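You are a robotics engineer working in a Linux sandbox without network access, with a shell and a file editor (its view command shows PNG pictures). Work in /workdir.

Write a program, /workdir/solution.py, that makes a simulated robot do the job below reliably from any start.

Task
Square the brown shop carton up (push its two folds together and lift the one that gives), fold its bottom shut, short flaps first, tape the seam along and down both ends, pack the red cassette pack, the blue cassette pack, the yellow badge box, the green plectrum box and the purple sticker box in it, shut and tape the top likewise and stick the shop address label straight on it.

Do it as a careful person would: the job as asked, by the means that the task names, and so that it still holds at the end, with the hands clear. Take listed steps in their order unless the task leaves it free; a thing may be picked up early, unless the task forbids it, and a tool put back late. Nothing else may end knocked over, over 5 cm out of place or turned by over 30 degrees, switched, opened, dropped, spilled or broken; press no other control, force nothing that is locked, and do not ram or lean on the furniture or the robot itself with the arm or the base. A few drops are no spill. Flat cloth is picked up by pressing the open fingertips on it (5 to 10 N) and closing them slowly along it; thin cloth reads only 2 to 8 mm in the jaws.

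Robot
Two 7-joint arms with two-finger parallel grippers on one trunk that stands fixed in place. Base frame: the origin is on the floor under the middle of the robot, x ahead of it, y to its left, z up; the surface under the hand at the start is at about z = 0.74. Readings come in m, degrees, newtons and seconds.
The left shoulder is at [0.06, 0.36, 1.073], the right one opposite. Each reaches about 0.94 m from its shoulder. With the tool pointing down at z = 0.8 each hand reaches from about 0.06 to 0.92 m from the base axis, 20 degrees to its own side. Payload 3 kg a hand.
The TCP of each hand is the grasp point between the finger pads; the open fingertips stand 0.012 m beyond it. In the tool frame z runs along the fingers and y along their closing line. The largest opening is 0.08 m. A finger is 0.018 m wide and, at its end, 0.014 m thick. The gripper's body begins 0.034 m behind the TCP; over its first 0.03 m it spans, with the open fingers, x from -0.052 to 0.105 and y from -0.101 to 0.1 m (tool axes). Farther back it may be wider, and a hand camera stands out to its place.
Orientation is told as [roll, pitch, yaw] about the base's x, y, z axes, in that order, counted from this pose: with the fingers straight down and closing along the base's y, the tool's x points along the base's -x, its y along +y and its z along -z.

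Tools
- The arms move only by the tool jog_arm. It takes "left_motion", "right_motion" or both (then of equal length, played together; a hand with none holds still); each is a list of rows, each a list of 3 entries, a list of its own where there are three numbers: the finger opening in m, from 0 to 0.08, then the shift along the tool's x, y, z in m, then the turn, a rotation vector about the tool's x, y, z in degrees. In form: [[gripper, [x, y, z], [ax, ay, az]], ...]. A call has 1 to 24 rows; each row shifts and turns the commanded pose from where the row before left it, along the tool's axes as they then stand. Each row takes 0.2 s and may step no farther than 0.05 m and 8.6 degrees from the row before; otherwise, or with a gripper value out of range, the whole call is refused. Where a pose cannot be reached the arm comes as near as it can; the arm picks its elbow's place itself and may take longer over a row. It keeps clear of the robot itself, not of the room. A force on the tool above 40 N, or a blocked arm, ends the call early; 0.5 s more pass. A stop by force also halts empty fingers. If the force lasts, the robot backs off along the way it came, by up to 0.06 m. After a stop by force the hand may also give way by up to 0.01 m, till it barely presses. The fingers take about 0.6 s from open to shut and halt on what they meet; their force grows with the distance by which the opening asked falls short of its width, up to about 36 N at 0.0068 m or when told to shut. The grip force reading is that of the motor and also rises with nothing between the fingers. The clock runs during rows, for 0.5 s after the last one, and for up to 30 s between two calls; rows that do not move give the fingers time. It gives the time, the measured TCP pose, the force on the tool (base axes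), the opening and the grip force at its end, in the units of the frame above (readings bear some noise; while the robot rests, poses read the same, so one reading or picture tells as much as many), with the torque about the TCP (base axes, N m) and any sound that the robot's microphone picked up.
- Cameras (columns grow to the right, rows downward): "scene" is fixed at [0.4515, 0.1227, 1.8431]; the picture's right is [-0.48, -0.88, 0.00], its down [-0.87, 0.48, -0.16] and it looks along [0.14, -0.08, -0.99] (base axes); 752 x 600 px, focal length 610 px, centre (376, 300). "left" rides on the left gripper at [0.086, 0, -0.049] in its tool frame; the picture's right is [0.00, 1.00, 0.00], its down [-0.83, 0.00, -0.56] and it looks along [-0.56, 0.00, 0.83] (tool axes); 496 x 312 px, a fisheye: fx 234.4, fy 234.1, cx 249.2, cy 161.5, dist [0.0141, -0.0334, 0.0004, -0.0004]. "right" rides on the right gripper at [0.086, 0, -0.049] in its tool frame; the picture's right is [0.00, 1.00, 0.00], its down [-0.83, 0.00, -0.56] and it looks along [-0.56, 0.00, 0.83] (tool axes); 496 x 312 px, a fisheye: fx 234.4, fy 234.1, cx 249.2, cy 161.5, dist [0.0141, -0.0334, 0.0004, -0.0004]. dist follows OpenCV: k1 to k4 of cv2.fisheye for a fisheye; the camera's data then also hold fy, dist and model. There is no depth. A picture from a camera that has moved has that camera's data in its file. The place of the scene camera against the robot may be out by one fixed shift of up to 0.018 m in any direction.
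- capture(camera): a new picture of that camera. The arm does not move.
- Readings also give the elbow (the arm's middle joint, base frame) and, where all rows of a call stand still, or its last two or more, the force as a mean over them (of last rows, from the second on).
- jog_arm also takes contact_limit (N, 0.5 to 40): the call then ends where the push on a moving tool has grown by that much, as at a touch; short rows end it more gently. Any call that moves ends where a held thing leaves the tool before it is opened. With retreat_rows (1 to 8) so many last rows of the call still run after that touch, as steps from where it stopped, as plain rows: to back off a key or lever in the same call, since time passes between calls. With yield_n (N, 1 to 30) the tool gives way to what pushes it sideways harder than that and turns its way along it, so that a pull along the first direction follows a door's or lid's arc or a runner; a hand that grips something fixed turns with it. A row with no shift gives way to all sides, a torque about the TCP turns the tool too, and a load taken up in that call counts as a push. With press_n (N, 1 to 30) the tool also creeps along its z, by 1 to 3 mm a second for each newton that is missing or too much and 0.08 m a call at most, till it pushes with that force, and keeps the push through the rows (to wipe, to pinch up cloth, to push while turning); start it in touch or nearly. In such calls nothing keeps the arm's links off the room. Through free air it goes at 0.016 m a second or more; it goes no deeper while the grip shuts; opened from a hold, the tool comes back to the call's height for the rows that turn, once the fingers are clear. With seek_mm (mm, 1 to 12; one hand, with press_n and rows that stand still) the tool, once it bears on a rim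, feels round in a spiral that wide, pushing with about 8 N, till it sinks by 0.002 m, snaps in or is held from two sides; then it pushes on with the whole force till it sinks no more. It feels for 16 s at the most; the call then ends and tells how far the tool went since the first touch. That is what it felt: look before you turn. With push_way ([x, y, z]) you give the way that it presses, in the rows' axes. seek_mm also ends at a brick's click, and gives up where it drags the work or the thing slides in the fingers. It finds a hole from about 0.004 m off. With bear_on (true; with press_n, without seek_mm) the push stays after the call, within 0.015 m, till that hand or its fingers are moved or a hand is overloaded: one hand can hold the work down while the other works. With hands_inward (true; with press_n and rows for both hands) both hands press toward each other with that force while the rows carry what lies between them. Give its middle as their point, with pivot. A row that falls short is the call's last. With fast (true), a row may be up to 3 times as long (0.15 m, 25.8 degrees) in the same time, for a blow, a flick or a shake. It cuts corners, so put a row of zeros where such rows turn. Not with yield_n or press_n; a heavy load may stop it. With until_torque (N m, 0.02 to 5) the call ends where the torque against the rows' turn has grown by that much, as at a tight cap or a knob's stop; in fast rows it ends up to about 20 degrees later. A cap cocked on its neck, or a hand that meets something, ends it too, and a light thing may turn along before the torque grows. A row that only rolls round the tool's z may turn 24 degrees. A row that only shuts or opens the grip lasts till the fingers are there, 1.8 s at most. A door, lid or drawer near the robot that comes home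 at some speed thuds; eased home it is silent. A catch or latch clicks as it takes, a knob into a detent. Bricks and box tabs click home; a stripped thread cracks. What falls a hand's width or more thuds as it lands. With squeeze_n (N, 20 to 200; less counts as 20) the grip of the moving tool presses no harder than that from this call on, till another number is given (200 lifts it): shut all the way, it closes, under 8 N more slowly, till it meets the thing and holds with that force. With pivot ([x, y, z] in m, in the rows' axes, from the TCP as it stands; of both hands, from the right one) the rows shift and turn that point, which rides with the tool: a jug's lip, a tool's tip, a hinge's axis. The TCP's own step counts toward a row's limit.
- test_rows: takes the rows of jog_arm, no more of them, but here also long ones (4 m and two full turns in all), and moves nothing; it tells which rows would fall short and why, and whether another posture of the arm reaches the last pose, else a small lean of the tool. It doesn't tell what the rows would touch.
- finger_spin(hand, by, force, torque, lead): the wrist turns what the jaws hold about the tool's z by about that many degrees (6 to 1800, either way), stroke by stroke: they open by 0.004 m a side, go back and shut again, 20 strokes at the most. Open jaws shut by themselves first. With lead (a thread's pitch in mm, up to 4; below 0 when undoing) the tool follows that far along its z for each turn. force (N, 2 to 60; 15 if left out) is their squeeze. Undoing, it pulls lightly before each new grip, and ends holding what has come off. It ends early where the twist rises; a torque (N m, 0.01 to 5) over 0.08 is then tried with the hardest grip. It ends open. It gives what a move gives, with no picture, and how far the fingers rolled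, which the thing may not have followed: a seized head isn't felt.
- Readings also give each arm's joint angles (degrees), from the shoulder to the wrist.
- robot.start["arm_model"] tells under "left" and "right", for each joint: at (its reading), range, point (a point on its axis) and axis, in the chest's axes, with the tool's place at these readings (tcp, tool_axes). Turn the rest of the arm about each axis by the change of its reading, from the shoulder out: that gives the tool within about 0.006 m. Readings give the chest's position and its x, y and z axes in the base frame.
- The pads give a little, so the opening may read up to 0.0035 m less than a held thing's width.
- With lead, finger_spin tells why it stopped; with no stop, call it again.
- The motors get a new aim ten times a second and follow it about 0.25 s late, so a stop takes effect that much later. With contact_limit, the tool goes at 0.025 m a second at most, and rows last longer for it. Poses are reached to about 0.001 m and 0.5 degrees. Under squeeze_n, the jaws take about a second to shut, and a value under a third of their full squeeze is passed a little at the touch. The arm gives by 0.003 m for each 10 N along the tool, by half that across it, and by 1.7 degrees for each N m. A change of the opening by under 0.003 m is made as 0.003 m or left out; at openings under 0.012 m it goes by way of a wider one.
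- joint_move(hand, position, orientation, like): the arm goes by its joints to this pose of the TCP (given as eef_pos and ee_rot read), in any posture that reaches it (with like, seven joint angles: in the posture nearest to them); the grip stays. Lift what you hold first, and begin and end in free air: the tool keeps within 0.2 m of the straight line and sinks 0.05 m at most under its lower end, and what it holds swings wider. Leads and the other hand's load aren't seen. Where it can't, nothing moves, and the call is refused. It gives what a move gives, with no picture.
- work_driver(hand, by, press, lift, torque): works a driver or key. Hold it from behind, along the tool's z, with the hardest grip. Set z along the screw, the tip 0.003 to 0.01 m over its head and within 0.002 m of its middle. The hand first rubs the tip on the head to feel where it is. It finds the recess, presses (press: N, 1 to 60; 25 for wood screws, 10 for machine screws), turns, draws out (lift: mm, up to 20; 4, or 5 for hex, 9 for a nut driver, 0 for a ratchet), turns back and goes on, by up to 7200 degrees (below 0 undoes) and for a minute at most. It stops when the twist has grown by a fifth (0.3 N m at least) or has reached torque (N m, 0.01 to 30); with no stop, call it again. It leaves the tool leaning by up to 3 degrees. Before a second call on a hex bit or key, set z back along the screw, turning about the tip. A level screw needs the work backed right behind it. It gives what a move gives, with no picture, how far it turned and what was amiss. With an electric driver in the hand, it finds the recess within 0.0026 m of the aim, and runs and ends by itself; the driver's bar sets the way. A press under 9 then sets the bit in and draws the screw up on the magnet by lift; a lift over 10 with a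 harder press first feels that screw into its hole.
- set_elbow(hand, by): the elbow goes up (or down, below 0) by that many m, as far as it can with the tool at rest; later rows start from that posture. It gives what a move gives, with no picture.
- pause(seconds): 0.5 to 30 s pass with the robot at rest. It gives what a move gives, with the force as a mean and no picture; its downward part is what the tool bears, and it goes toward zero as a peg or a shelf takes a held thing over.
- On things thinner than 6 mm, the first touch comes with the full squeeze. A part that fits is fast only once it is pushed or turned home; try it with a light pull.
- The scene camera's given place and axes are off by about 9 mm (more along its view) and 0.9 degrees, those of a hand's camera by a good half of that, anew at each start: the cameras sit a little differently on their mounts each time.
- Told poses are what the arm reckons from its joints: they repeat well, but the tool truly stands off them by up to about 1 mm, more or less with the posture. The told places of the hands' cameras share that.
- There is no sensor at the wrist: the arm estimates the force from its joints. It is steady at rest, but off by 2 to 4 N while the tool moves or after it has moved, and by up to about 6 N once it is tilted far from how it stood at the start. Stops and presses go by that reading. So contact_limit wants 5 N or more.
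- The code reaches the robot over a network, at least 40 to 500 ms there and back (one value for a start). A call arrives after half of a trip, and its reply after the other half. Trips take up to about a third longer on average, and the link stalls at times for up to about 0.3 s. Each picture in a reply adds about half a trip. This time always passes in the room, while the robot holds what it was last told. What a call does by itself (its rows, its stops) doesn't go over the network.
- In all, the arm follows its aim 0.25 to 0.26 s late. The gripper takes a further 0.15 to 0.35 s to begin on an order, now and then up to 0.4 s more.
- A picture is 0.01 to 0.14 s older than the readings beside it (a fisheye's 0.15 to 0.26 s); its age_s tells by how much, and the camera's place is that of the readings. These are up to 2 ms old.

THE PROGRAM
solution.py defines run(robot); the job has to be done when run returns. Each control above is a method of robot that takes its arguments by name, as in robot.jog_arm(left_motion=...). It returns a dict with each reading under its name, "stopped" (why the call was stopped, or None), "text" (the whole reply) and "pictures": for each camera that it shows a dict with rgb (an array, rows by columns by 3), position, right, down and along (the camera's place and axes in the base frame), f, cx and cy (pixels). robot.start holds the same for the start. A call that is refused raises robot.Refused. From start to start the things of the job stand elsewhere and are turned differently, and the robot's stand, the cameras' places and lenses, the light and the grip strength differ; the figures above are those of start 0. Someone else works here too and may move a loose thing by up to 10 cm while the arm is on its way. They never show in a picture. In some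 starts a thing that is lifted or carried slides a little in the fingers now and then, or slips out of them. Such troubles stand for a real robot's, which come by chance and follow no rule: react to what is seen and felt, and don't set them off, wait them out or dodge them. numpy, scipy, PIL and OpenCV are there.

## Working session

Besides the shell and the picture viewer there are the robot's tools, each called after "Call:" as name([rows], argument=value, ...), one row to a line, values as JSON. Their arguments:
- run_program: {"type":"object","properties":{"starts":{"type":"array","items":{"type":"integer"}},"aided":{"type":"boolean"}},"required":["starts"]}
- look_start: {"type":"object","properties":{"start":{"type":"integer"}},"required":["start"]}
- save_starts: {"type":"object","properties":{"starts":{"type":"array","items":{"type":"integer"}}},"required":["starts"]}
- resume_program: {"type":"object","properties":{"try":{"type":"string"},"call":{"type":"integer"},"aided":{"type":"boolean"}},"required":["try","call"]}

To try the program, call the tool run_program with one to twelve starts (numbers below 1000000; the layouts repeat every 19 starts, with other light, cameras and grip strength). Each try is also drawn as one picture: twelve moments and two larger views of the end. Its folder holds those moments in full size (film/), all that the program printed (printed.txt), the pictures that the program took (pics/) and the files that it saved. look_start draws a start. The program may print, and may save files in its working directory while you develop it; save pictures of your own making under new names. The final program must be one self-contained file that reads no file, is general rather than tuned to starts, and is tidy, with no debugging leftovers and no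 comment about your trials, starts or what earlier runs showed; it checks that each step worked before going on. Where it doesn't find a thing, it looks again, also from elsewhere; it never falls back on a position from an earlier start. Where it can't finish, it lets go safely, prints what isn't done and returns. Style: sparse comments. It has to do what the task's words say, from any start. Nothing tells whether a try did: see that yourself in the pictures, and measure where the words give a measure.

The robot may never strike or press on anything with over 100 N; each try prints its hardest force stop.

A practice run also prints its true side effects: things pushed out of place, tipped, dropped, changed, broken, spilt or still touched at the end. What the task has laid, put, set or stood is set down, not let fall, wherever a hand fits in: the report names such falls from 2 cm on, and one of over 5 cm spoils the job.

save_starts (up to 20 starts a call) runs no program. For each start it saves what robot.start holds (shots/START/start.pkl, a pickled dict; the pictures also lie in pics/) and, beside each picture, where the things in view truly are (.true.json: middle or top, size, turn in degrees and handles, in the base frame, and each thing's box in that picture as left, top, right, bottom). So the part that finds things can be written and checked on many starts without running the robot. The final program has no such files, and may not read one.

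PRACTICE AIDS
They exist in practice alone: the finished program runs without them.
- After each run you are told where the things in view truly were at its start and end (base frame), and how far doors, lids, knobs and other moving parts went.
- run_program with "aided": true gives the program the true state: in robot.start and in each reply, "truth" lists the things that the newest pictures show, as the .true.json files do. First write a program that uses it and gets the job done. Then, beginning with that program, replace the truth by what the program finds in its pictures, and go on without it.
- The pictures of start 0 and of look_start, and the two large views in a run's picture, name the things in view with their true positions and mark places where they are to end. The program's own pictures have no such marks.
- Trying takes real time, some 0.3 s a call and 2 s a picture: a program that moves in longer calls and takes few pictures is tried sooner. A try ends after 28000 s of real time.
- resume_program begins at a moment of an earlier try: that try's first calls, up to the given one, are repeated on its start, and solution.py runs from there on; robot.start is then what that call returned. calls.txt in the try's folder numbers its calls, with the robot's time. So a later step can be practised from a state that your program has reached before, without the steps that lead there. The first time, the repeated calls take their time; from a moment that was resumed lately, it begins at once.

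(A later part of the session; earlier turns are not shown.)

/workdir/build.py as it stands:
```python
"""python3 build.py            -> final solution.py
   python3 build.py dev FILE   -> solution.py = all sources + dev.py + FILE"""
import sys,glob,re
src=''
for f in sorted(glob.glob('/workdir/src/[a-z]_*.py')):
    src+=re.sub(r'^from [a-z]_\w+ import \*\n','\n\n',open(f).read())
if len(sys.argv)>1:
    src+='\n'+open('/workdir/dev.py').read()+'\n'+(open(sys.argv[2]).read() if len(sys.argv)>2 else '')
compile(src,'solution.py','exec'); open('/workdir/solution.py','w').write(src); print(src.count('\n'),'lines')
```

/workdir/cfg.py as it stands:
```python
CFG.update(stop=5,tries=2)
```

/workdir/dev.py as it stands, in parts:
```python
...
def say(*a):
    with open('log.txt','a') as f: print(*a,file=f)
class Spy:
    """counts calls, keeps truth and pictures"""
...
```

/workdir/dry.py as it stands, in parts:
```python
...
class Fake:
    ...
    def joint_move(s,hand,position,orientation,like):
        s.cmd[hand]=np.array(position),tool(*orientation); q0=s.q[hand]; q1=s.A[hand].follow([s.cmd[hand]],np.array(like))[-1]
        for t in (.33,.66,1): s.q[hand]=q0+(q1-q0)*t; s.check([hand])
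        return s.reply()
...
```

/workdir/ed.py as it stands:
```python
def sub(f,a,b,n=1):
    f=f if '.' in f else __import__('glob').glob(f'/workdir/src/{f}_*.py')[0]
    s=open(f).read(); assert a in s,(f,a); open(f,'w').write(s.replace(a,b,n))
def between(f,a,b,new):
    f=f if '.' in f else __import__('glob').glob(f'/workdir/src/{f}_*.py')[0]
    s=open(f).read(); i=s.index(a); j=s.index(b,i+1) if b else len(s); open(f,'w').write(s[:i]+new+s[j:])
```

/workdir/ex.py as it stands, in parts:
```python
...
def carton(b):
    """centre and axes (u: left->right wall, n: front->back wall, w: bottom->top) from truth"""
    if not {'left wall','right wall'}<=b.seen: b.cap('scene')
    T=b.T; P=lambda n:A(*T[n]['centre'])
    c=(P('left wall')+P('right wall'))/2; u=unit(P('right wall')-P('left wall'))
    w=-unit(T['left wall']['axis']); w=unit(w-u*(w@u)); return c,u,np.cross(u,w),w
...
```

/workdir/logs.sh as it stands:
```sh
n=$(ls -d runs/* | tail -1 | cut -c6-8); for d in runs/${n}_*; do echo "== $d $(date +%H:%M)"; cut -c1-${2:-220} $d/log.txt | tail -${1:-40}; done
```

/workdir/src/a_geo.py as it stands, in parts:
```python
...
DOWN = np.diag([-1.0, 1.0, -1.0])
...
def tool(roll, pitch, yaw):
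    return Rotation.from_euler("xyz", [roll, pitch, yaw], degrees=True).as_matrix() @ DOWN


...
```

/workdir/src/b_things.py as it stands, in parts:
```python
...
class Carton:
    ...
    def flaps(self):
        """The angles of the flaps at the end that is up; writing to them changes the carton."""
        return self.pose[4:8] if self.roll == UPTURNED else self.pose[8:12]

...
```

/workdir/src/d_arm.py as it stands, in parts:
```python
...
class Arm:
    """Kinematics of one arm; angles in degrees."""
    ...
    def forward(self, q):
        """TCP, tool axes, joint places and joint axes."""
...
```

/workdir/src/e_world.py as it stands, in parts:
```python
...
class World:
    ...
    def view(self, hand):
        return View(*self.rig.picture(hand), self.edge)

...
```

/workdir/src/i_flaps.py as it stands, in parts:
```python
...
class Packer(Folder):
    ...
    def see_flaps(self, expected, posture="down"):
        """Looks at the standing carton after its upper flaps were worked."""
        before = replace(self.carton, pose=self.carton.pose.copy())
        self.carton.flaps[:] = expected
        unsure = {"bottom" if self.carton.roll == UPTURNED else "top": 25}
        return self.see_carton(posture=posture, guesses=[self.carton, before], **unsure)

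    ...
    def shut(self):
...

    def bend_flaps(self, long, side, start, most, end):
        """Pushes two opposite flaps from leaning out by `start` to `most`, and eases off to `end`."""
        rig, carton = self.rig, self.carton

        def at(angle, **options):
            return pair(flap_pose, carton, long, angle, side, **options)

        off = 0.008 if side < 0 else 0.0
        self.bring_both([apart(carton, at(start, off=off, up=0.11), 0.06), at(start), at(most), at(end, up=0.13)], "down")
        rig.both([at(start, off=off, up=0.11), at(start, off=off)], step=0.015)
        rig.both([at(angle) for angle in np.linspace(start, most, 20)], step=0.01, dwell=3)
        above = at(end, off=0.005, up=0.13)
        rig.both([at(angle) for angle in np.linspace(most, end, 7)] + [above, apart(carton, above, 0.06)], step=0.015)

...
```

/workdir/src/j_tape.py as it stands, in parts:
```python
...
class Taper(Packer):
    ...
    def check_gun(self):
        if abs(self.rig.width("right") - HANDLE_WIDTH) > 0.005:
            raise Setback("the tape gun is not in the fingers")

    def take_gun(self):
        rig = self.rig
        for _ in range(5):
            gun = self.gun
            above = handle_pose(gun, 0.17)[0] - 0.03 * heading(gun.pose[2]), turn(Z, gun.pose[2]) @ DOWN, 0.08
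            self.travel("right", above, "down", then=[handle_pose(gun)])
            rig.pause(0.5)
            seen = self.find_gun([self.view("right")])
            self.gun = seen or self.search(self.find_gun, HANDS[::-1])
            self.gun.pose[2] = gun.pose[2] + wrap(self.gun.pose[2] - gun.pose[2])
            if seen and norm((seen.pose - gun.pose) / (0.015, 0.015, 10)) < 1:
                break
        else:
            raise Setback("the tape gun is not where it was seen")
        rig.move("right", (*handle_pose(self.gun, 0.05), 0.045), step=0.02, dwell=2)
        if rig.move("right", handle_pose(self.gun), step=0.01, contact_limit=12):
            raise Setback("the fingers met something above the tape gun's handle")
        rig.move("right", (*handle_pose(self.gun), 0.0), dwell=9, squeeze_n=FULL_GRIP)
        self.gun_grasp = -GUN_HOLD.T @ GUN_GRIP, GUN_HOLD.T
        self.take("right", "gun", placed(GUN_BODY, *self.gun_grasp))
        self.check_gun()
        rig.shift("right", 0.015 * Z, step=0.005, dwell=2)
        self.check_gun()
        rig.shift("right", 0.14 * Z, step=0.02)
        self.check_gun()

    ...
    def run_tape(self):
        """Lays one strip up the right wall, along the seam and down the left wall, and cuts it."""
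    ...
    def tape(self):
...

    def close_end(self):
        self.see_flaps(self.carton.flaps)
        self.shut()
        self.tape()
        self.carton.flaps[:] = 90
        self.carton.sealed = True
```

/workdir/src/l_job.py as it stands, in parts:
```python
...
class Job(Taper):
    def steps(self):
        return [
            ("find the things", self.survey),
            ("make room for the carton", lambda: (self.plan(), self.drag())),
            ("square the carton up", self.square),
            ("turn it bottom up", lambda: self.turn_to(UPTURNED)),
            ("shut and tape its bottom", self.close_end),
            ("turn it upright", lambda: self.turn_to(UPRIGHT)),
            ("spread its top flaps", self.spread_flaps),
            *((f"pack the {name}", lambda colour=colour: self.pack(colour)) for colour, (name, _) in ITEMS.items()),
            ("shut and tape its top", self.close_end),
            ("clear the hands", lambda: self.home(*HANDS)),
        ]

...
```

Call:
resume_program(try="092_start4", call=161, aided=true)

```text
start 4: the program ran to its end; ended at 513 s after 131 calls; force stops 0; side effects: none; picture: runs/097_start4/film.png
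truly, at the start (base frame, m): brown shop carton middle [0.47, -0.081, 0.742], turned -88.0 degrees; red cassette pack middle [0.516, 0.155, 0.775], turned -113.0 degrees; brown shop carton inside top [0.428, -0.083, 0.823], turned -88.0 degrees; blue cassette pack middle [0.498, 0.314, 0.775], turned 127.0 degrees; yellow badge box middle [0.755, -0.036, 0.757], turned -106.0 degrees; green plectrum box middle [0.762, 0.224, 0.753], turned 164.0 degrees; purple sticker box middle [0.728, -0.178, 0.755], turned -155.0 degrees; shop address label middle [0.645, 0.118, 0.815], turned -90.0 degrees; brown shop carton back top flap middle [0.563, -0.239, 0.751], turned to 0.0 degrees (shut 90.0, open 0.0); brown shop carton right top flap middle [0.56, -0.269, 0.745], turned to -0.0 degrees (shut 90.0, open 0.0); brown shop carton back wall middle [0.474, -0.241, 0.751], turned to 178.0 degrees (shut 90.0, open 0.0); label feeder middle [0.671, 0.118, 0.777], turned -90.0 degrees; brown shop carton right wall middle [0.475, -0.272, 0.745], turned to 2.0 degrees (shut 90.0, open 0.0); brown shop carton front top flap middle [0.559, -0.079, 0.742], turned to 0.0 degrees (shut 90.0, open 0.0); brown shop carton left top flap middle [0.554, -0.049, 0.748], turned to 0.0 degrees (shut 90.0, open 0.0); red tape gun middle [0.636, -0.452, 0.769], turned 12.0 degrees
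truly, at the end (base frame, m): brown shop carton middle [0.369, -0.064, 0.869], turned -86.0 degrees; red cassette pack middle [0.647, 0.29, 0.775], turned -180.0 degrees; brown shop carton inside top [0.45, -0.059, 0.911], turned -86.0 degrees; blue cassette pack middle [0.498, 0.314, 0.775], turned 127.0 degrees; yellow badge box middle [0.755, -0.036, 0.757], turned -106.0 degrees; green plectrum box middle [0.771, 0.31, 0.753], turned 180.0 degrees; purple sticker box middle [0.728, -0.178, 0.755], turned -155.0 degrees; shop address label middle [0.645, 0.118, 0.815], turned -90.0 degrees; brown shop carton left wall middle [0.443, 0.05, 0.869], turned to 88.0 degrees (shut 90.0, open 0.0); brown shop carton left bottom flap middle [0.444, 0.009, 0.914], turned to 88.7 degrees (shut 90.0, open 0.0); brown shop carton right wall middle [0.458, -0.173, 0.869], turned to 88.0 degrees (shut 90.0, open 0.0); brown shop carton right bottom flap middle [0.456, -0.133, 0.914], turned to 88.7 degrees (shut 90.0, open 0.0); brown shop carton front bottom flap middle [0.4, -0.062, 0.943], turned to 51.3 degrees (shut 90.0, open 0.0); brown shop carton left top flap middle [0.443, 0.05, 0.784], turned to -0.1 degrees (shut 90.0, open 0.0); brown shop carton back bottom flap middle [0.501, -0.061, 0.943], turned to 51.3 degrees (shut 90.0, open 0.0); brown shop carton right top flap middle [0.458, -0.173, 0.784], turned to 0.0 degrees (shut 90.0, open 0.0)
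truly, parts that move: brown shop carton back top flap turns from 90 (shut) to 0 (open) degrees: 0 at the start, -0.1 to 1.7 on the way, 1.1 at the end; brown shop carton right top flap turns from 90 (shut) to 0 (open) degrees: -0 at the start, -0 to -0 on the way, 0 at the end; brown shop carton back wall turns from 90 (shut) to 0 (open) degrees: 178 at the start, 89.4 to 178 on the way, 92 at the end; brown shop carton right wall turns from 90 (shut) to 0 (open) degrees: 2 at the start, 2 to 90.6 on the way, 88 at the end; brown shop carton front top flap turns from 90 (shut) to 0 (open) degrees: 0 at the start, -0.7 to 1 on the way, 1 at the end; brown shop carton left top flap turns from 90 (shut) to 0 (open) degrees: 0 at the start, -0.1 to 0 on the way, -0.1 at the end; brown shop carton left bottom flap turns from 90 (shut) to 0 (open) degrees: 0 at the start, 0 to 90.8 on the way, 88.7 at the end; brown shop carton right bottom flap turns from 90 (shut) to 0 (open) degrees: 0.1 at the start, 0.1 to 93.6 on the way, 88.7 at the end
```

```bash
cd /workdir; ./logs.sh 40 260
```

```text
== runs/097_start4 05:24
[4] shut and tape its bottom n161 t279 cpu0
  fit n173 m0.95 r2 0.458 -0.077 -91.6 w91 -4 -1 -1 -1 1 1 2 2 | err 1,-1,1,0.1 91 b 0 0 0 0 t -0 0 0? 0?
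  fit n216 m0.98 r2 0.449 -0.070 -88.6 w88 93 90 48 49 2 1 4 2 | err 1,-1,1,0.1 88 b 89 89 49 49 t -0 0? 1? 1?
  fold_flaps n216 
  find_gun n220 red:1,2,0
  take_gun n225 
  fit n228 m0.97 r2 0.449 -0.071 -88.8 w87 93 90 48 49 0 1 4 2 | err 0,-1,1,0.3 88 b 89 89? 49 49 t -0 0? 1? 1?
  pinch_seam n232 
   STOP 233 stopped (right hand): the held thing left the tool; the commanded pose is now the measured one
   .233 gap234 y0.52 R 615 -387 1068 F-2,1,-1 q-10,-8,6,141,-24,14,-44 
  !! n233 Setback('stopped (right hand): the held thing left the tool; the commanded pose is now the measured one') close_end:2057>tape:2045>travel:980>travel:936
  return_gun n241 
  fit n249 m0.97 r2 0.451 -0.060 -86.3 w88 94 94 51 50 1 0 5 2 | err 2,-1,1,0.1 88 b 89 89 51 51 t -0 0? 1? 1?
  find_gun n253 red tape gun:-
  find_gun n257 red tape gun:-
  find_gun n260 red tape gun:-
  find_gun n263 red tape gun:-
  find_gun n266 red tape gun:-
  find_gun n270 red tape gun:-
  find_gun n275 red tape gun:-
  find_gun n280 red tape gun:-
  find_gun n285 red tape gun:-
  find_gun n289 red tape gun:-
  find_gun n292 red tape gun:-
  !! n292 Setback('a thing is nowhere in view') close_end:2057>tape:2040>g:2178>take_gun:1933>search:1065
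```

View /workdir/runs/097_start4/film.png

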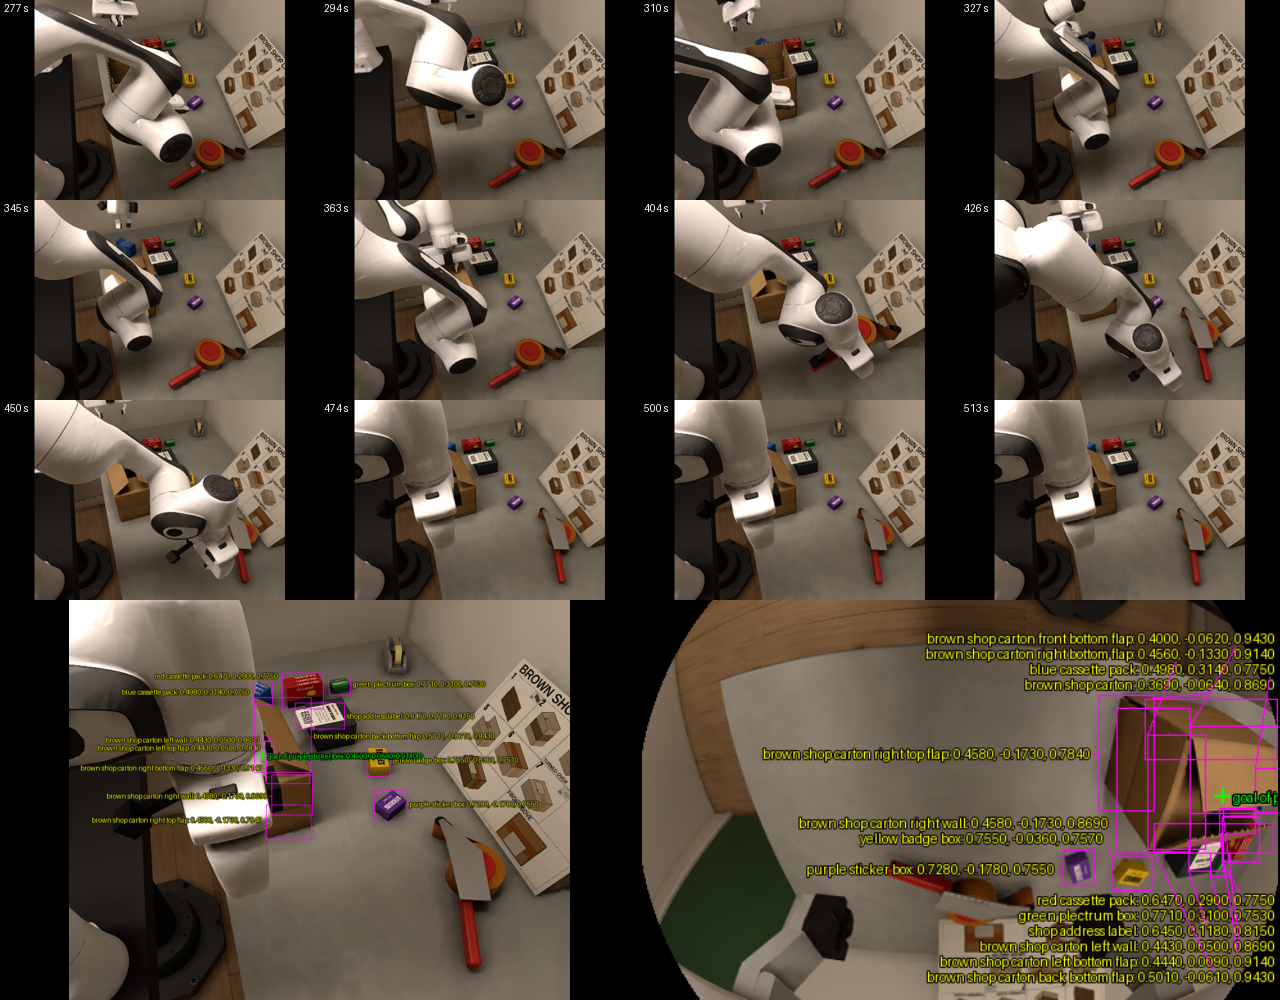

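```bash
cd /workdir; sed -n '215,245p' runs/097_start4/calls.txt | cut -c1-260; ls runs/097_start4 runs/097_start4/film; cat dev.py
```

```text
215 384.1 s capture
216 384.4 s capture
217 386.6 s joint_move
218 388.2 s joint_move
219 389.4 s pause
220 389.5 s capture
221 392.1 s jog_arm
222 394.8 s jog_arm
223 397.9 s jog_arm
224 399.5 s jog_arm
225 401.6 s jog_arm
226 402.6 s joint_move
227 403.7 s pause
228 403.9 s capture
229 406.2 s joint_move
230 408.4 s joint_move
231 410.5 s jog_arm
232 413.6 s jog_arm
233 415.8 s joint_move
234 417.4 s jog_arm
235 420.4 s jog_arm
236 421.9 s joint_move
237 423.3 s joint_move
238 425.8 s jog_arm
239 428.2 s jog_arm
240 430.5 s jog_arm
241 433.2 s jog_arm
242 435.6 s jog_arm
243 437.9 s joint_move
244 440.1 s joint_move
245 442.4 s jog_arm
runs/097_start4:
calls.txt
film
film.png
log.txt
p0172.pkl
p0173.pkl
p0215.pkl
p0216.pkl
p0220.pkl
p0228.pkl
p0248.pkl
p0249.pkl
p0253.pkl
p0257.pkl
p0260.pkl
p0263.pkl
p0266.pkl
p0270.pkl
p0275.pkl
p0280.pkl
p0285.pkl
p0289.pkl
p0292.pkl
pics
printed.txt
solution.py

runs/097_start4/film:
00_277s.png
01_294s.png
02_310s.png
03_327s.png
04_345s.png
05_363s.png
06_404s.png
07_426s.png
08_450s.png
09_474s.png
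10_500s.png
11_513s.png
import pickle, traceback, time as _time, os, sys
np.set_printoptions(linewidth=220,suppress=True,precision=3)
def say(*a):
    with open('log.txt','a') as f: print(*a,file=f)
class Spy:
    """counts calls, keeps truth and pictures"""
    def __init__(s,robot):
        s._r=robot; s.start=robot.start; s.Refused=robot.Refused; s.n=0; s.T={}; s.seen=set(); s.t=0; s.note(robot.start); s.last=robot.start; s.pics=[]
    def note(s,r):
        s.seen=set(); s.t=r.get('time',s.t)
        for t in r.get('truth',[]):
            n=t['name'].replace('brown shop carton ','').replace('brown shop ',''); s.T[n]=t; s.seen.add(n)
    def __getattr__(s,name):
        if name.startswith('_'): raise AttributeError(name)
        def f(**k):
            try: r=getattr(s._r,name)(**k)
            except s.Refused as e: say('   REFUSED',name,str(e)[:200]); raise
            s.n+=1; s.note(r); s.last=r
            if r.get('stopped'): say('   STOP',s.n,r['stopped'][:120])
            return r
        return f
SPY=None
def tv(n,k='centre'): return np.array(SPY.T[n][k],float)
def err(th,n,per=180,off=vec(0,0,0),dy=0):
    if not th or n not in SPY.T: return f'{n}:-'
    t=SPY.T[n]; d=(th.foot+turn(Z,th.pose[2])@off-tv(n))*1000
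    return f"{n.split()[0]}:{d[0]:.0f},{d[1]:.0f},{wrap(th.pose[2]-t.get('yaw',0)-dy,per):.0f}"+('' if n in SPY.seen else '?')
def dumpjob(job,name):
    r=job.rig.robot; job.rig.robot=None
    try: pickle.dump(dict(job=job.__dict__,n=SPY.n+getattr(SPY,'n0',0),T=SPY.T),open(f'{name}.pkl','wb'))
    finally: job.rig.robot=r
_pic=Rig.picture
def _picture(self,hand,*a):
    p=_pic(self,hand,*a); k={a:(np.array(b) if a=='rgb' else b) for a,b in p[0].items()}
    pickle.dump(dict(pic=k,hand=hand,body=p[2],mount=p[1].mount,grey=p[1].grey,T={n:SPY.T[n] for n in SPY.seen}),open(f'p{SPY.n:04d}.pkl','wb')); return p
Rig.picture=_picture
```

```bash
cd /workdir; for r in 094 095 096; do echo == $r; cut -c1-200 runs/${r}_*/log.txt | tail -22; done; sed -n '220,240p' runs/096*/calls.txt; cat runs/097_start4/printed.txt | tail -5
```

```text
== 094
[ 0.449 -0.179  1.106] [ 0.953 -0.032 -0.302] [12.2, -37.8, 15.6, 160.7, -114.8, 24.1, -53.4] [0.4514, -0.0002, 0.933] [20.8, 5.7, 21.1, 138.9, 46.4, 24.1, -88.9]
[0.  0.1 0. ] right hand would fall short: row 5, 6, 7, 8, 9, 10 (row 5: the arm would meet the other arm; short by 0.006 m and 0.0 degrees; no clear posture reaches the last pose from here)
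[-0.1  0.   0. ] every row is in reach
wrist [[-0.073 -0.366  1.371]
 [ 0.269 -0.236  1.228]
 [ 0.354 -0.176  1.136]]
== 095
23 the right hand fell short
24 the right hand fell short
25 the right hand fell short
26 the left arm would touch the wall
27 the left arm would touch the wall
28 the left arm would touch the wall
29 the left arm would touch the wall
30 the left arm would touch the wall
31 the left arm would touch the wall
32 the left arm would touch the wall
33 the left arm would touch the wall
34 the left arm would touch the wall
35 the left arm would touch the wall
36 the left arm would touch the wall
37 the left arm would touch the wall
38 the left arm would touch the wall
39 the left arm would touch the wall
40 the left arm would touch the wall
41 the left arm would touch the wall
42 the left arm would touch the wall
43 the left arm would touch the wall
Counter({'ok': 764, 'the arm would meet the other arm': 425, 'the arm is stretched': 38, 'joint 5 at its end (1 is at the shoulder)': 2, 'joint 5, 6 at its end (1 is at the shoulder)': 1, 'joint 7 at 
== 096
   STOP 186 stopped in row 3 (right hand): the held thing left the tool; the commanded pose is now the measured one
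   .186 gap139 y0.45 L 423 15 948 F1,1,6 q1,7,26,146,104,63,84 R 416 -167 947 F-0,3,6 q17,-1,-15,156,87,75,83 
  fit n217 m0.98 r2 0.454 -0.069 -85.0 w88 101 86 49 49 1 0 5 3 | err 2,-1,1,-0.1 88 b 89 89 49 50 t -0 0? 1? 1?
  fold_flaps n217 
  find_gun n221 red tape gun:-
  find_gun n225 red tape gun:-
  find_gun n228 red:1,1,-1?
  take_gun n233 
  fit n237 m0.96 r2 0.454 -0.071 -85.4 w87 101 86 49 49 0 0 6 1 | err 1,-1,1,0.3 88 b 89 89? 49 50 t -0 0? 1? 1?
  pinch_seam n241 
  bear_on[5, 10] n248 0.0000 F[-0.8 -1.5  7.7] ['heard: rip', 'heard: rip, rip, rip']
  !! n249 Setback('the left arm would touch the wall') close_end:2041>tape:2032>g:2162>run_tape:1996>move:869>go:833>mind_wall:862
  return_gun n260 
  fit n269 m0.97 r2 0.454 -0.070 -85.2 w88 90 83 90 91 0 0 6 2 | err 1,-1,1,0.0 88 b 90 90 90 90 t -0 0 1? 1?
  find_gun n273 red tape gun:-
  find_gun n277 red tape gun:-
  find_gun n280 red:1,4,0?
  take_gun n285 
  fit n289 m0.98 r2 0.455 -0.071 -85.2 w87 90 84 90 90 0 0 6 2 | err 1,-1,1,0.1 88 b 90 90? 90 90 t -0 0? 1? 1?
  pinch_seam n293 
  bear_on[5, 10] n300 0.0000 F[-0.7  1.1  9. ] ['heard: rip', 'heard: rip, rip']
  !! n301 Setback('the left arm would touch the wall') close_end:2041>tape:2032>g:2162>run_tape:1996>move:869>go:833>mind_wall:862
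220 391.1 s pause
221 391.2 s capture
222 393.3 s joint_move
223 395.2 s joint_move
224 397.1 s joint_move
225 397.2 s capture
226 399.3 s joint_move
227 401.9 s joint_move
228 402.0 s capture
229 407.2 s jog_arm
230 409.9 s jog_arm
231 412.9 s jog_arm
232 414.6 s jog_arm
233 416.6 s jog_arm
234 418.6 s joint_move
235 421.2 s joint_move
236 422.4 s pause
237 422.5 s capture
238 424.8 s joint_move
239 427.0 s joint_move
240 429.0 s jog_arm
```

View /workdir/runs/097_start4/film/07_426s.png

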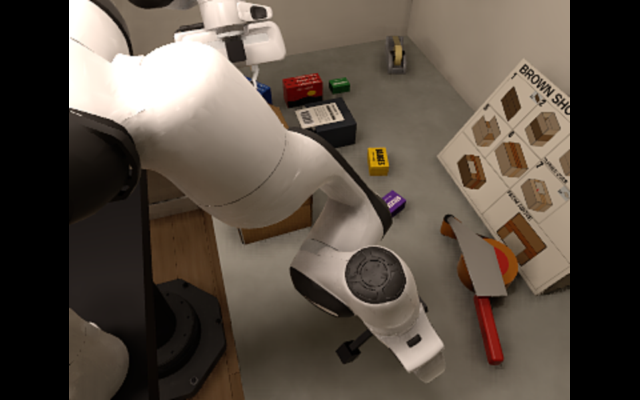

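```bash
cd /workdir; cat > x_probe.py <<'EOF'
def run(robot):
    global SPY
    SPY=Spy(robot); st=pickle.load(open('/workdir/shots/4/start.pkl','rb')); r=robot.start
    def show(tag,r):
        r2=SPY.capture(camera='right'); p,R=np.array(r['right_eef_pos']),tool(*r['right_ee_rot'])
        g=SPY.T.get('red tape gun'); 
        say(tag,r['stopped'],p,r['right_width'],r['right_grip_force'],r['right_force'],r['right_wrist_torque'],r['right_joint angles'],g and (R.T@(np.array(g['centre'])-p),{k:v for k,v in g.items() if k not in('name','box')}),'red tape gun' in SPY.seen)
        cv2.imwrite(f'{tag}.png',np.array(r2['pictures']['right']['rgb'])[...,::-1])
    show('a',r)
    A=Arm(st,'right'); q0=np.array(r['right_joint angles']); q1=np.array([-10,-8,6,141,-24,14,-44.])
    for i,t in enumerate((1.0,)):
        p,R=A.forward(q0+(q1-q0)*t)[:2]
        r=SPY.joint_move(hand='right',position=p.tolist(),orientation=Rotation.from_matrix(R@DOWN).as_euler('xyz',degrees=True).tolist(),like=(q0+(q1-q0)*t).tolist())
        say(r['text'][:600]); show(f'b{i}',r)
EOF
python3 build.py dev x_probe.py
```

```text
2162 lines
```

Call:
resume_program(try="097_start4", call=232, aided=true)

```text
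start 4: the program ran to its end; ended at 416 s after 3 calls; force stops 0; side effects: shop carton back bottom is still touched; shop carton front bottom is still touched; picture: runs/098_start4/film.png
truly, at the start (base frame, m): brown shop carton middle [0.47, -0.081, 0.742], turned -88.0 degrees; red cassette pack middle [0.516, 0.155, 0.775], turned -113.0 degrees; brown shop carton inside top [0.428, -0.083, 0.823], turned -88.0 degrees; blue cassette pack middle [0.498, 0.314, 0.775], turned 127.0 degrees; yellow badge box middle [0.755, -0.036, 0.757], turned -106.0 degrees; green plectrum box middle [0.762, 0.224, 0.753], turned 164.0 degrees; purple sticker box middle [0.728, -0.178, 0.755], turned -155.0 degrees; shop address label middle [0.645, 0.118, 0.815], turned -90.0 degrees; brown shop carton back top flap middle [0.563, -0.239, 0.751], turned to 0.0 degrees (shut 90.0, open 0.0); brown shop carton right top flap middle [0.56, -0.269, 0.745], turned to -0.0 degrees (shut 90.0, open 0.0); brown shop carton back wall middle [0.474, -0.241, 0.751], turned to 178.0 degrees (shut 90.0, open 0.0); label feeder middle [0.671, 0.118, 0.777], turned -90.0 degrees; brown shop carton right wall middle [0.475, -0.272, 0.745], turned to 2.0 degrees (shut 90.0, open 0.0); brown shop carton front top flap middle [0.559, -0.079, 0.742], turned to 0.0 degrees (shut 90.0, open 0.0); brown shop carton left top flap middle [0.554, -0.049, 0.748], turned to 0.0 degrees (shut 90.0, open 0.0); red tape gun middle [0.636, -0.452, 0.769], turned 12.0 degrees
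truly, at the end (base frame, m): brown shop carton middle [0.366, -0.07, 0.869], turned -89.0 degrees; red cassette pack middle [0.647, 0.29, 0.775], turned -180.0 degrees; brown shop carton inside top [0.448, -0.068, 0.911], turned -89.0 degrees; blue cassette pack middle [0.498, 0.314, 0.775], turned 127.0 degrees; yellow badge box middle [0.755, -0.036, 0.757], turned -106.0 degrees; green plectrum box middle [0.771, 0.31, 0.753], turned 180.0 degrees; purple sticker box middle [0.728, -0.178, 0.755], turned -155.0 degrees; shop address label middle [0.645, 0.118, 0.815], turned -90.0 degrees; brown shop carton left bottom flap middle [0.445, 0.0, 0.913], turned to 90.0 degrees (shut 90.0, open 0.0); brown shop carton left wall middle [0.446, 0.04, 0.869], turned to 87.6 degrees (shut 90.0, open 0.0); brown shop carton front bottom flap middle [0.407, -0.069, 0.917], turned to 90.3 degrees (shut 90.0, open 0.0); brown shop carton back bottom flap middle [0.489, -0.074, 0.917], turned to 90.3 degrees (shut 90.0, open 0.0); brown shop carton back wall middle [0.53, -0.073, 0.869], turned to 92.4 degrees (shut 90.0, open 0.0); brown shop carton right bottom flap middle [0.452, -0.142, 0.913], turned to 90.0 degrees (shut 90.0, open 0.0); brown shop carton left top flap middle [0.446, 0.04, 0.784], turned to -0.0 degrees (shut 90.0, open 0.0); brown shop carton front top flap middle [0.367, -0.07, 0.78], turned to 0.7 degrees (shut 90.0, open 0.0)
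truly, parts that move: brown shop carton back top flap turns from 90 (shut) to 0 (open) degrees: 0 at the start, -0.1 to 1.7 on the way, 1.2 at the end; brown shop carton right top flap turns from 90 (shut) to 0 (open) degrees: -0 at the start, -0 to -0 on the way, 0 at the end; brown shop carton back wall turns from 90 (shut) to 0 (open) degrees: 178 at the start, 89.4 to 178 on the way, 92.4 at the end; brown shop carton right wall turns from 90 (shut) to 0 (open) degrees: 2 at the start, 2 to 90.6 on the way, 87.8 at the end; brown shop carton front top flap turns from 90 (shut) to 0 (open) degrees: 0 at the start, -0.7 to 1 on the way, 0.7 at the end; brown shop carton left top flap turns from 90 (shut) to 0 (open) degrees: 0 at the start, 0 to 0 on the way, -0 at the end; brown shop carton left bottom flap turns from 90 (shut) to 0 (open) degrees: 0 at the start, 0 to 90.8 on the way, 90 at the end; brown shop carton right bottom flap turns from 90 (shut) to 0 (open) degrees: 0.1 at the start, 0.1 to 93.6 on the way, 90 at the end
```

```bash
cd /workdir; ./logs.sh 40 700; python3 -c "
import cv2,numpy as np,glob
d=sorted(glob.glob('runs/*'))[-1]; cv2.imwrite('v/a.png',np.hstack([cv2.imread(f'{d}/{n}.png') for n in('a','b0')]))"
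```

```text
== runs/098_start4 05:27
a None [ 0.607 -0.473  0.861] 0.0 16.7 [-1.5, 0.6, 0.6] [-0.08, -0.05, -0.18] [-12.1, 18.5, 2.6, 135.0, 29.8, 11.2, -50.2] (array([0.   , 0.014, 0.097]), {'centre': [0.633, -0.454, 0.769], 'size': [0.307, 0.125, 0.058], 'yaw': 17.0, 'tilt': 0, 'foot_top_z': [0.74, 0.798], 'handles': [[0.549, -0.498, 0.769]]}) True
time: 415.3
left_eef_pos: [0.4488, 0.003, 0.9332]
left_ee_rot: [0.3, -31.9, -89.1]
left_force: [-0.4, -0.7, 14.6]
left_wrist_torque: [0.07, -0.07, 0.14]
left_width: 0.0278
left_grip_force: 0.0
left_joint angles: [139.4, -23.7, -101.2, 144.5, 12.6, 11.6, -67.7]
left_elbow: [0.2199, 0.391, 1.356]
right_eef_pos: [0.6187, -0.3854, 1.0678]
right_ee_rot: [-34.1, -7.2, 64.0]
right_force: [-2.3, 0.5, -1.0]
right_wrist_torque: [-0.22, -0.36, -0.21]
right_width: 0.0
right_grip_force: 16.6
right_joint angles: [-6.9, -8.0, 2.8, 140.9, -25.7, 14.2, -42.7]
right_elbow: [0.0979, -0.3609, 1.3971]
chest positi
b0 None [ 0.619 -0.385  1.068] 0.0 16.6 [-2.3, 0.5, -1.0] [-0.22, -0.36, -0.21] [-6.9, -8.0, 2.8, 140.9, -25.7, 14.2, -42.7] (array([0.092, 0.127, 0.264]), {'centre': [0.633, -0.454, 0.769], 'size': [0.307, 0.125, 0.058], 'yaw': 17.0, 'tilt': 0, 'foot_top_z': [0.74, 0.798], 'handles': [[0.549, -0.498, 0.769]]}) False
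```

View /workdir/v/a.png

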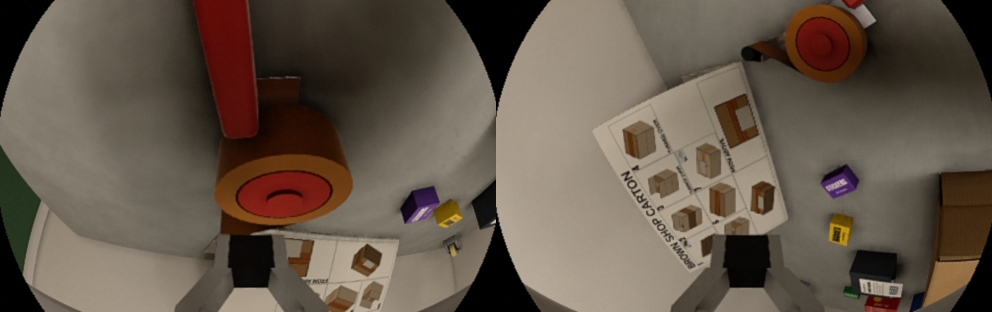

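```bash
cd /workdir
cat > /tmp/e.py <<'EOF'
import sys; sys.path.insert(0,'/workdir')
from ed import *
between('j','''    def close_end(self):''',None,'''    def seal(self):
        self.shut()
        self.tape()
        self.carton.flaps[:] = 90
        self.carton.sealed = True
''')
sub('i','''    def bend_flaps(self, long''','''    def fold_end(self):
        self.see_flaps(self.carton.flaps)
        self.shut()

    def bend_flaps(self, long''')
sub('l','''            ("shut and tape its bottom", self.close_end),''','''            ("fold its bottom shut", self.fold_end),
            ("tape its bottom", self.seal),''')
sub('l','''            ("shut and tape its top", self.close_end),''','''            ("fold its top shut", self.fold_end),
            ("tape its top", self.seal),''')
sub('j','''        self.check_gun()
        self.run_tape()''','''        self.check_gun()
        self.view("right")
        self.run_tape()''')
EOF
python3 /tmp/e.py; echo "CFG.update(stop=7,tries=2)" > cfg.py; python3 build.py dev x_job.py
```

```text
2236 lines
```

Call:
resume_program(try="092_start4", call=161, aided=true)

```text
start 4: the program ran to its end; ended at 1051 s after 407 calls; force stops 0; side effects: none; picture: runs/099_start4/film.png
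truly, at the start (base frame, m): brown shop carton middle [0.47, -0.081, 0.742], turned -88.0 degrees; red cassette pack middle [0.516, 0.155, 0.775], turned -113.0 degrees; brown shop carton inside top [0.428, -0.083, 0.823], turned -88.0 degrees; blue cassette pack middle [0.498, 0.314, 0.775], turned 127.0 degrees; yellow badge box middle [0.755, -0.036, 0.757], turned -106.0 degrees; green plectrum box middle [0.762, 0.224, 0.753], turned 164.0 degrees; purple sticker box middle [0.728, -0.178, 0.755], turned -155.0 degrees; shop address label middle [0.645, 0.118, 0.815], turned -90.0 degrees; brown shop carton back top flap middle [0.563, -0.239, 0.751], turned to 0.0 degrees (shut 90.0, open 0.0); brown shop carton right top flap middle [0.56, -0.269, 0.745], turned to -0.0 degrees (shut 90.0, open 0.0); brown shop carton back wall middle [0.474, -0.241, 0.751], turned to 178.0 degrees (shut 90.0, open 0.0); label feeder middle [0.671, 0.118, 0.777], turned -90.0 degrees; brown shop carton right wall middle [0.475, -0.272, 0.745], turned to 2.0 degrees (shut 90.0, open 0.0); brown shop carton front top flap middle [0.559, -0.079, 0.742], turned to 0.0 degrees (shut 90.0, open 0.0); brown shop carton left top flap middle [0.554, -0.049, 0.748], turned to 0.0 degrees (shut 90.0, open 0.0); red tape gun middle [0.636, -0.452, 0.769], turned 12.0 degrees
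truly, at the end (base frame, m): brown shop carton middle [0.375, -0.082, 0.869], turned -86.0 degrees; red cassette pack middle [0.647, 0.29, 0.775], turned -180.0 degrees; brown shop carton inside top [0.456, -0.076, 0.911], turned -86.0 degrees; blue cassette pack middle [0.498, 0.314, 0.775], turned 127.0 degrees; yellow badge box middle [0.755, -0.036, 0.757], turned -106.0 degrees; green plectrum box middle [0.771, 0.31, 0.753], turned 180.0 degrees; purple sticker box middle [0.728, -0.178, 0.755], turned -155.0 degrees; shop address label middle [0.645, 0.118, 0.815], turned -90.0 degrees; brown shop carton left wall middle [0.448, 0.033, 0.869], turned to 87.7 degrees (shut 90.0, open 0.0); brown shop carton right wall middle [0.465, -0.19, 0.869], turned to 87.7 degrees (shut 90.0, open 0.0); brown shop carton left bottom flap middle [0.45, -0.008, 0.913], turned to 89.7 degrees (shut 90.0, open 0.0); brown shop carton right bottom flap middle [0.464, -0.15, 0.913], turned to 89.7 degrees (shut 90.0, open 0.0); brown shop carton front bottom flap middle [0.415, -0.079, 0.917], turned to 89.8 degrees (shut 90.0, open 0.0); brown shop carton left top flap middle [0.448, 0.033, 0.784], turned to 0.0 degrees (shut 90.0, open 0.0); brown shop carton right top flap middle [0.465, -0.19, 0.784], turned to -0.1 degrees (shut 90.0, open 0.0); brown shop carton back bottom flap middle [0.498, -0.079, 0.917], turned to 89.8 degrees (shut 90.0, open 0.0)
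truly, parts that move: brown shop carton back top flap turns from 90 (shut) to 0 (open) degrees: 0 at the start, 0 to 2 on the way, 1.4 at the end; brown shop carton right top flap turns from 90 (shut) to 0 (open) degrees: -0 at the start, -0.1 to -0 on the way, -0.1 at the end; brown shop carton back wall turns from 90 (shut) to 0 (open) degrees: 178 at the start, 89.4 to 178 on the way, 92.3 at the end; brown shop carton right wall turns from 90 (shut) to 0 (open) degrees: 2 at the start, 2 to 90.6 on the way, 87.7 at the end; brown shop carton front top flap turns from 90 (shut) to 0 (open) degrees: 0 at the start, -0.9 to 2.1 on the way, 2.1 at the end; brown shop carton left top flap turns from 90 (shut) to 0 (open) degrees: 0 at the start, 0 to 0 on the way, 0 at the end; brown shop carton left bottom flap turns from 90 (shut) to 0 (open) degrees: 0 at the start, 0 to 91.7 on the way, 89.7 at the end; brown shop carton right bottom flap turns from 90 (shut) to 0 (open) degrees: 0.1 at the start, 0.1 to 92.3 on the way, 89.7 at the end
```

```bash
cd /workdir; ./logs.sh 50 230
```

```text
== runs/099_start4 05:47
  flip[-1] n332 
  fit n342 m0.98 r2 0.466 -0.077 -84.7 w87 90 90 90 90 0 0 0 2 | err 2,-1,1,-0.7 88 b 90 90 90 90 t -0 -0 1? 1?
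  flip[-1] n342 
  fit n352 m0.98 r2 0.465 -0.077 -85.1 w87 90 90 90 90 0 0 1 2 | err 2,-1,1,-0.2 88 b 90 90 90 90 t -0 -0 1? 1?
  flip[-1] n352 
  fit n362 m0.99 r2 0.471 -0.078 -86.4 w87 90 90 90 90 0 0 1 1 | err 1,-1,1,-0.3 88 b 90 90 90 90 t -0 -0 1? 1?
  flip[-1] n362 
  fit n372 m0.98 r2 0.467 -0.078 -86.2 w87 90 90 90 90 0 0 1 2 | err 1,-1,1,-0.5 88 b 90 90 90 90 t -0 -0 1? 1?
  flip[-1] n372 
  fit n382 m0.98 r2 0.477 -0.078 -86.5 w87 90 90 90 90 0 0 0 1 | err 1,-1,1,-0.5 88 b 90 90 90 90 t -0 -0 1? 1?
  flip[-1] n382 
  fit n392 m0.99 r2 0.474 -0.077 -85.4 w87 90 90 90 90 0 0 0 2 | err 1,-1,1,-0.2 88 b 90 90 90 90 t -0 -0 1? 1?
  flip[-1] n392 
  fit n402 m0.99 r2 0.472 -0.077 -85.7 w87 90 90 90 90 0 0 0 1 | err 1,-1,1,-0.5 88 b 90 90 90 90 t -0 -0 1? 1?
  flip[-1] n402 
  fit n412 m0.98 r2 0.478 -0.078 -86.6 w87 90 90 90 90 0 0 0 1 | err 1,-1,1,-0.4 88 b 90 90 90 90 t -0 -0 1? 1?
  flip[-1] n412 
  fit n422 m0.98 r2 0.486 -0.078 -86.3 w87 90 90 90 90 0 0 0 2 | err 1,-1,1,-0.6 88 b 90 90 90 90 t -0 -0 1? 1?
  flip[-1] n422 
  fit n432 m0.98 r2 0.483 -0.076 -85.5 w87 90 90 90 90 0 0 0 2 | err 1,-1,1,-0.4 88 b 90 90 90 90 t -0 -0 1? 1?
  flip[-1] n432 
  fit n442 m0.98 r2 0.485 -0.077 -85.7 w87 90 90 90 90 0 0 0 2 | err 2,-1,1,-0.5 88 b 90 90 90 90 t -0 -0 1? 1?
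  flip[-1] n442 
  !! n442 Setback('the carton keeps slipping from the fingers') <lambda>:2078>turn_to:1743
  fit n447 m0.98 r2 0.484 -0.077 -85.8 w87 90 90 90 90 0 0 1 2 | err 2,-1,1,-0.4 88 b 90 90 90 90 t -0 -0 1? 1?
  fit n457 m0.98 r2 0.497 -0.075 -83.7 w87 90 90 90 90 0 0 0 5 | err 2,-1,1,-0.5 88 b 90 90 90 90 t -0 -0 1? 1?
  flip[-1] n457 
  fit n467 m0.98 r2 0.507 -0.074 -81.9 w87 90 90 90 90 0 0 1 6 | err 2,-1,1,-0.4 88 b 90 90 90 90 t 0 -0 1? 0?
  flip[-1] n467 
  fit n477 m0.98 r2 0.477 -0.077 -85.6 w87 90 90 90 90 0 0 0 2 | err 1,-1,1,-0.6 88 b 90 90 90 90 t 0 -0 1? 2?
  flip[-1] n477 
  fit n487 m0.98 r2 0.483 -0.078 -86.3 w87 90 90 90 90 0 0 0 1 | err 1,-1,1,-0.4 88 b 90 90 90 90 t 0 -0 1? 2?
  flip[-1] n487 
  fit n497 m0.98 r2 0.482 -0.076 -85.6 w87 90 90 90 90 0 0 0 2 | err 1,-1,1,-0.3 88 b 90 90 90 90 t 0 -0 1? 2?
  flip[-1] n497 
  fit n507 m0.98 r2 0.483 -0.076 -85.4 w87 90 90 90 90 0 0 0 2 | err 1,-1,1,-0.2 88 b 90 90 90 90 t 0 -0 1? 2?
  flip[-1] n507 
  fit n517 m0.98 r2 0.475 -0.077 -85.3 w87 90 90 90 90 0 0 0 2 | err 2,-1,1,-0.4 88 b 90 90 90 90 t 0 -0 1? 2?
  flip[-1] n517 
  fit n527 m0.98 r2 0.469 -0.077 -85.3 w87 90 90 90 90 0 0 0 2 | err 2,-1,1,-0.3 88 b 90 90 90 90 t 0 -0 1? 2?
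  flip[-1] n527 
  fit n537 m0.98 r2 0.462 -0.078 -85.9 w87 90 90 90 90 0 0 1 1 | err 1,-1,1,-0.5 88 b 90 90 90 90 t 0 -0 1? 2?
  flip[-1] n537 
  fit n547 m0.98 r2 0.465 -0.077 -85.1 w87 90 90 90 90 0 0 1 2 | err 1,-1,1,-0.5 88 b 90 90 90 90 t 0 -0 1? 2?
  flip[-1] n547 
  fit n557 m0.98 r2 0.463 -0.077 -85.0 w87 90 90 90 90 0 0 2 2 | err 1,-1,1,-0.4 88 b 90 90 90 90 t 0 -0 1? 2?
  flip[-1] n557 
  fit n567 m0.98 r2 0.458 -0.078 -85.1 w87 90 90 90 90 0 0 2 1 | err 1,-1,1,-0.5 88 b 90 90 90 90 t 0 -0 1? 2?
  flip[-1] n567 
  !! n567 Setback('the carton keeps slipping from the fingers') <lambda>:2078>turn_to:1743
```

```bash
cd /workdir; head -32 runs/099_start4/log.txt | cut -c1-230; ls runs/099_start4/film
```

```text
[4] fold its bottom shut n161 t279 cpu0
  fit n173 m0.95 r2 0.458 -0.077 -91.6 w91 -4 -2 -1 -1 1 1 2 2 | err 1,-1,1,0.1 91 b 0 0 0 0 t -0 0 0? 0?
  fit n216 m0.98 r2 0.452 -0.071 -89.1 w88 80 94 48 49 1 0 3 2 | err 2,-1,1,-0.3 88 b 89 89 49 49 t -0 -0 1? 1?
  fold_flaps n216 
[5] tape its bottom n217 t386 cpu2
  find_gun n221 red:1,2,0
  take_gun n226 
  fit n229 m0.96 r2 0.452 -0.072 -89.4 w88 80 94 48 49 0 0 4 2 | err 1,-1,1,-0.1 88 b 89 89? 49 49 t -0 -0? 1? 1?
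  pinch_seam n233 
   REFUSED joint_move it found no way there; nothing moved
  !! n235 Setback('joint_move was refused: it found no way there; nothing moved') seal:2061>tape:2049>travel:980>travel:933>_call2:2207>call:800
   STOP 242 stopped in row 9 (right hand): the force on the tool changed by as much as was asked; the commanded pose now lies on the
  return_gun n244 
  find_gun n248 red:2,1,1
  take_gun n253 
  fit n258 m0.95 r2 0.455 -0.063 -87.2 w87 90 90 93 91 0 0 5 1 | err 5,-5,1,-1.8? 88 b 89 89 52 52 t -0 -0? 1? 1?
  pinch_seam n262 
  bear_on[5, 10] n269 0.0000 F[-0.6  0.1  5.8] ['heard: rip', 'heard: rip, rip']
   .271 gap82 y0.61 L 447 90 1008 F1,-2,-2 q93,-31,-66,151,-1,26,-60 
   .272 gap82 y0.61 L 447 91 1008 F2,-2,-2 q93,-31,-66,151,-1,26,-60 
  bear_on[4.5, 8.5] n282 0.0000 F[ 1.2  7.  -3. ] ['heard: rip, rip, rip, rip', 'heard: rip, rip, rip, rip', 'heard: rip']
  run_tape n291 whole True ['heard: snap']
  return_gun n301 
  fit n309 m0.98 r2 0.455 -0.061 -86.9 w88 90 90 89 89 1 0 4 2 | err 1,-1,1,0.2 88 b 90 90 90 90 t -0 0 1? 1?
[6] turn it upright n310 t585 cpu4
  fit n322 m0.98 r2 0.455 -0.062 -86.5 w88 90 90 90 90 0 0 2 2 | err 1,-1,1,-0.1 88 b 90 90 90 90 t -0 0 1? 1?
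  fit n332 m0.98 r2 0.462 -0.077 -84.8 w87 90 90 90 90 0 0 1 2 | err 1,-1,1,-0.3 88 b 90 90 90 90 t -0 -0 1? 1?
  flip[-1] n332 
  fit n342 m0.98 r2 0.466 -0.077 -84.7 w87 90 90 90 90 0 0 0 2 | err 2,-1,1,-0.7 88 b 90 90 90 90 t -0 -0 1? 1?
  flip[-1] n342 
  fit n352 m0.98 r2 0.465 -0.077 -85.1 w87 90 90 90 90 0 0 1 2 | err 2,-1,1,-0.2 88 b 90 90 90 90 t -0 -0 1? 1?
  flip[-1] n352 
00_277s.png
01_310s.png
02_364s.png
03_404s.png
04_449s.png
05_500s.png
06_585s.png
07_654s.png
08_727s.png
09_806s.png
10_947s.png
11_1051s.png
```

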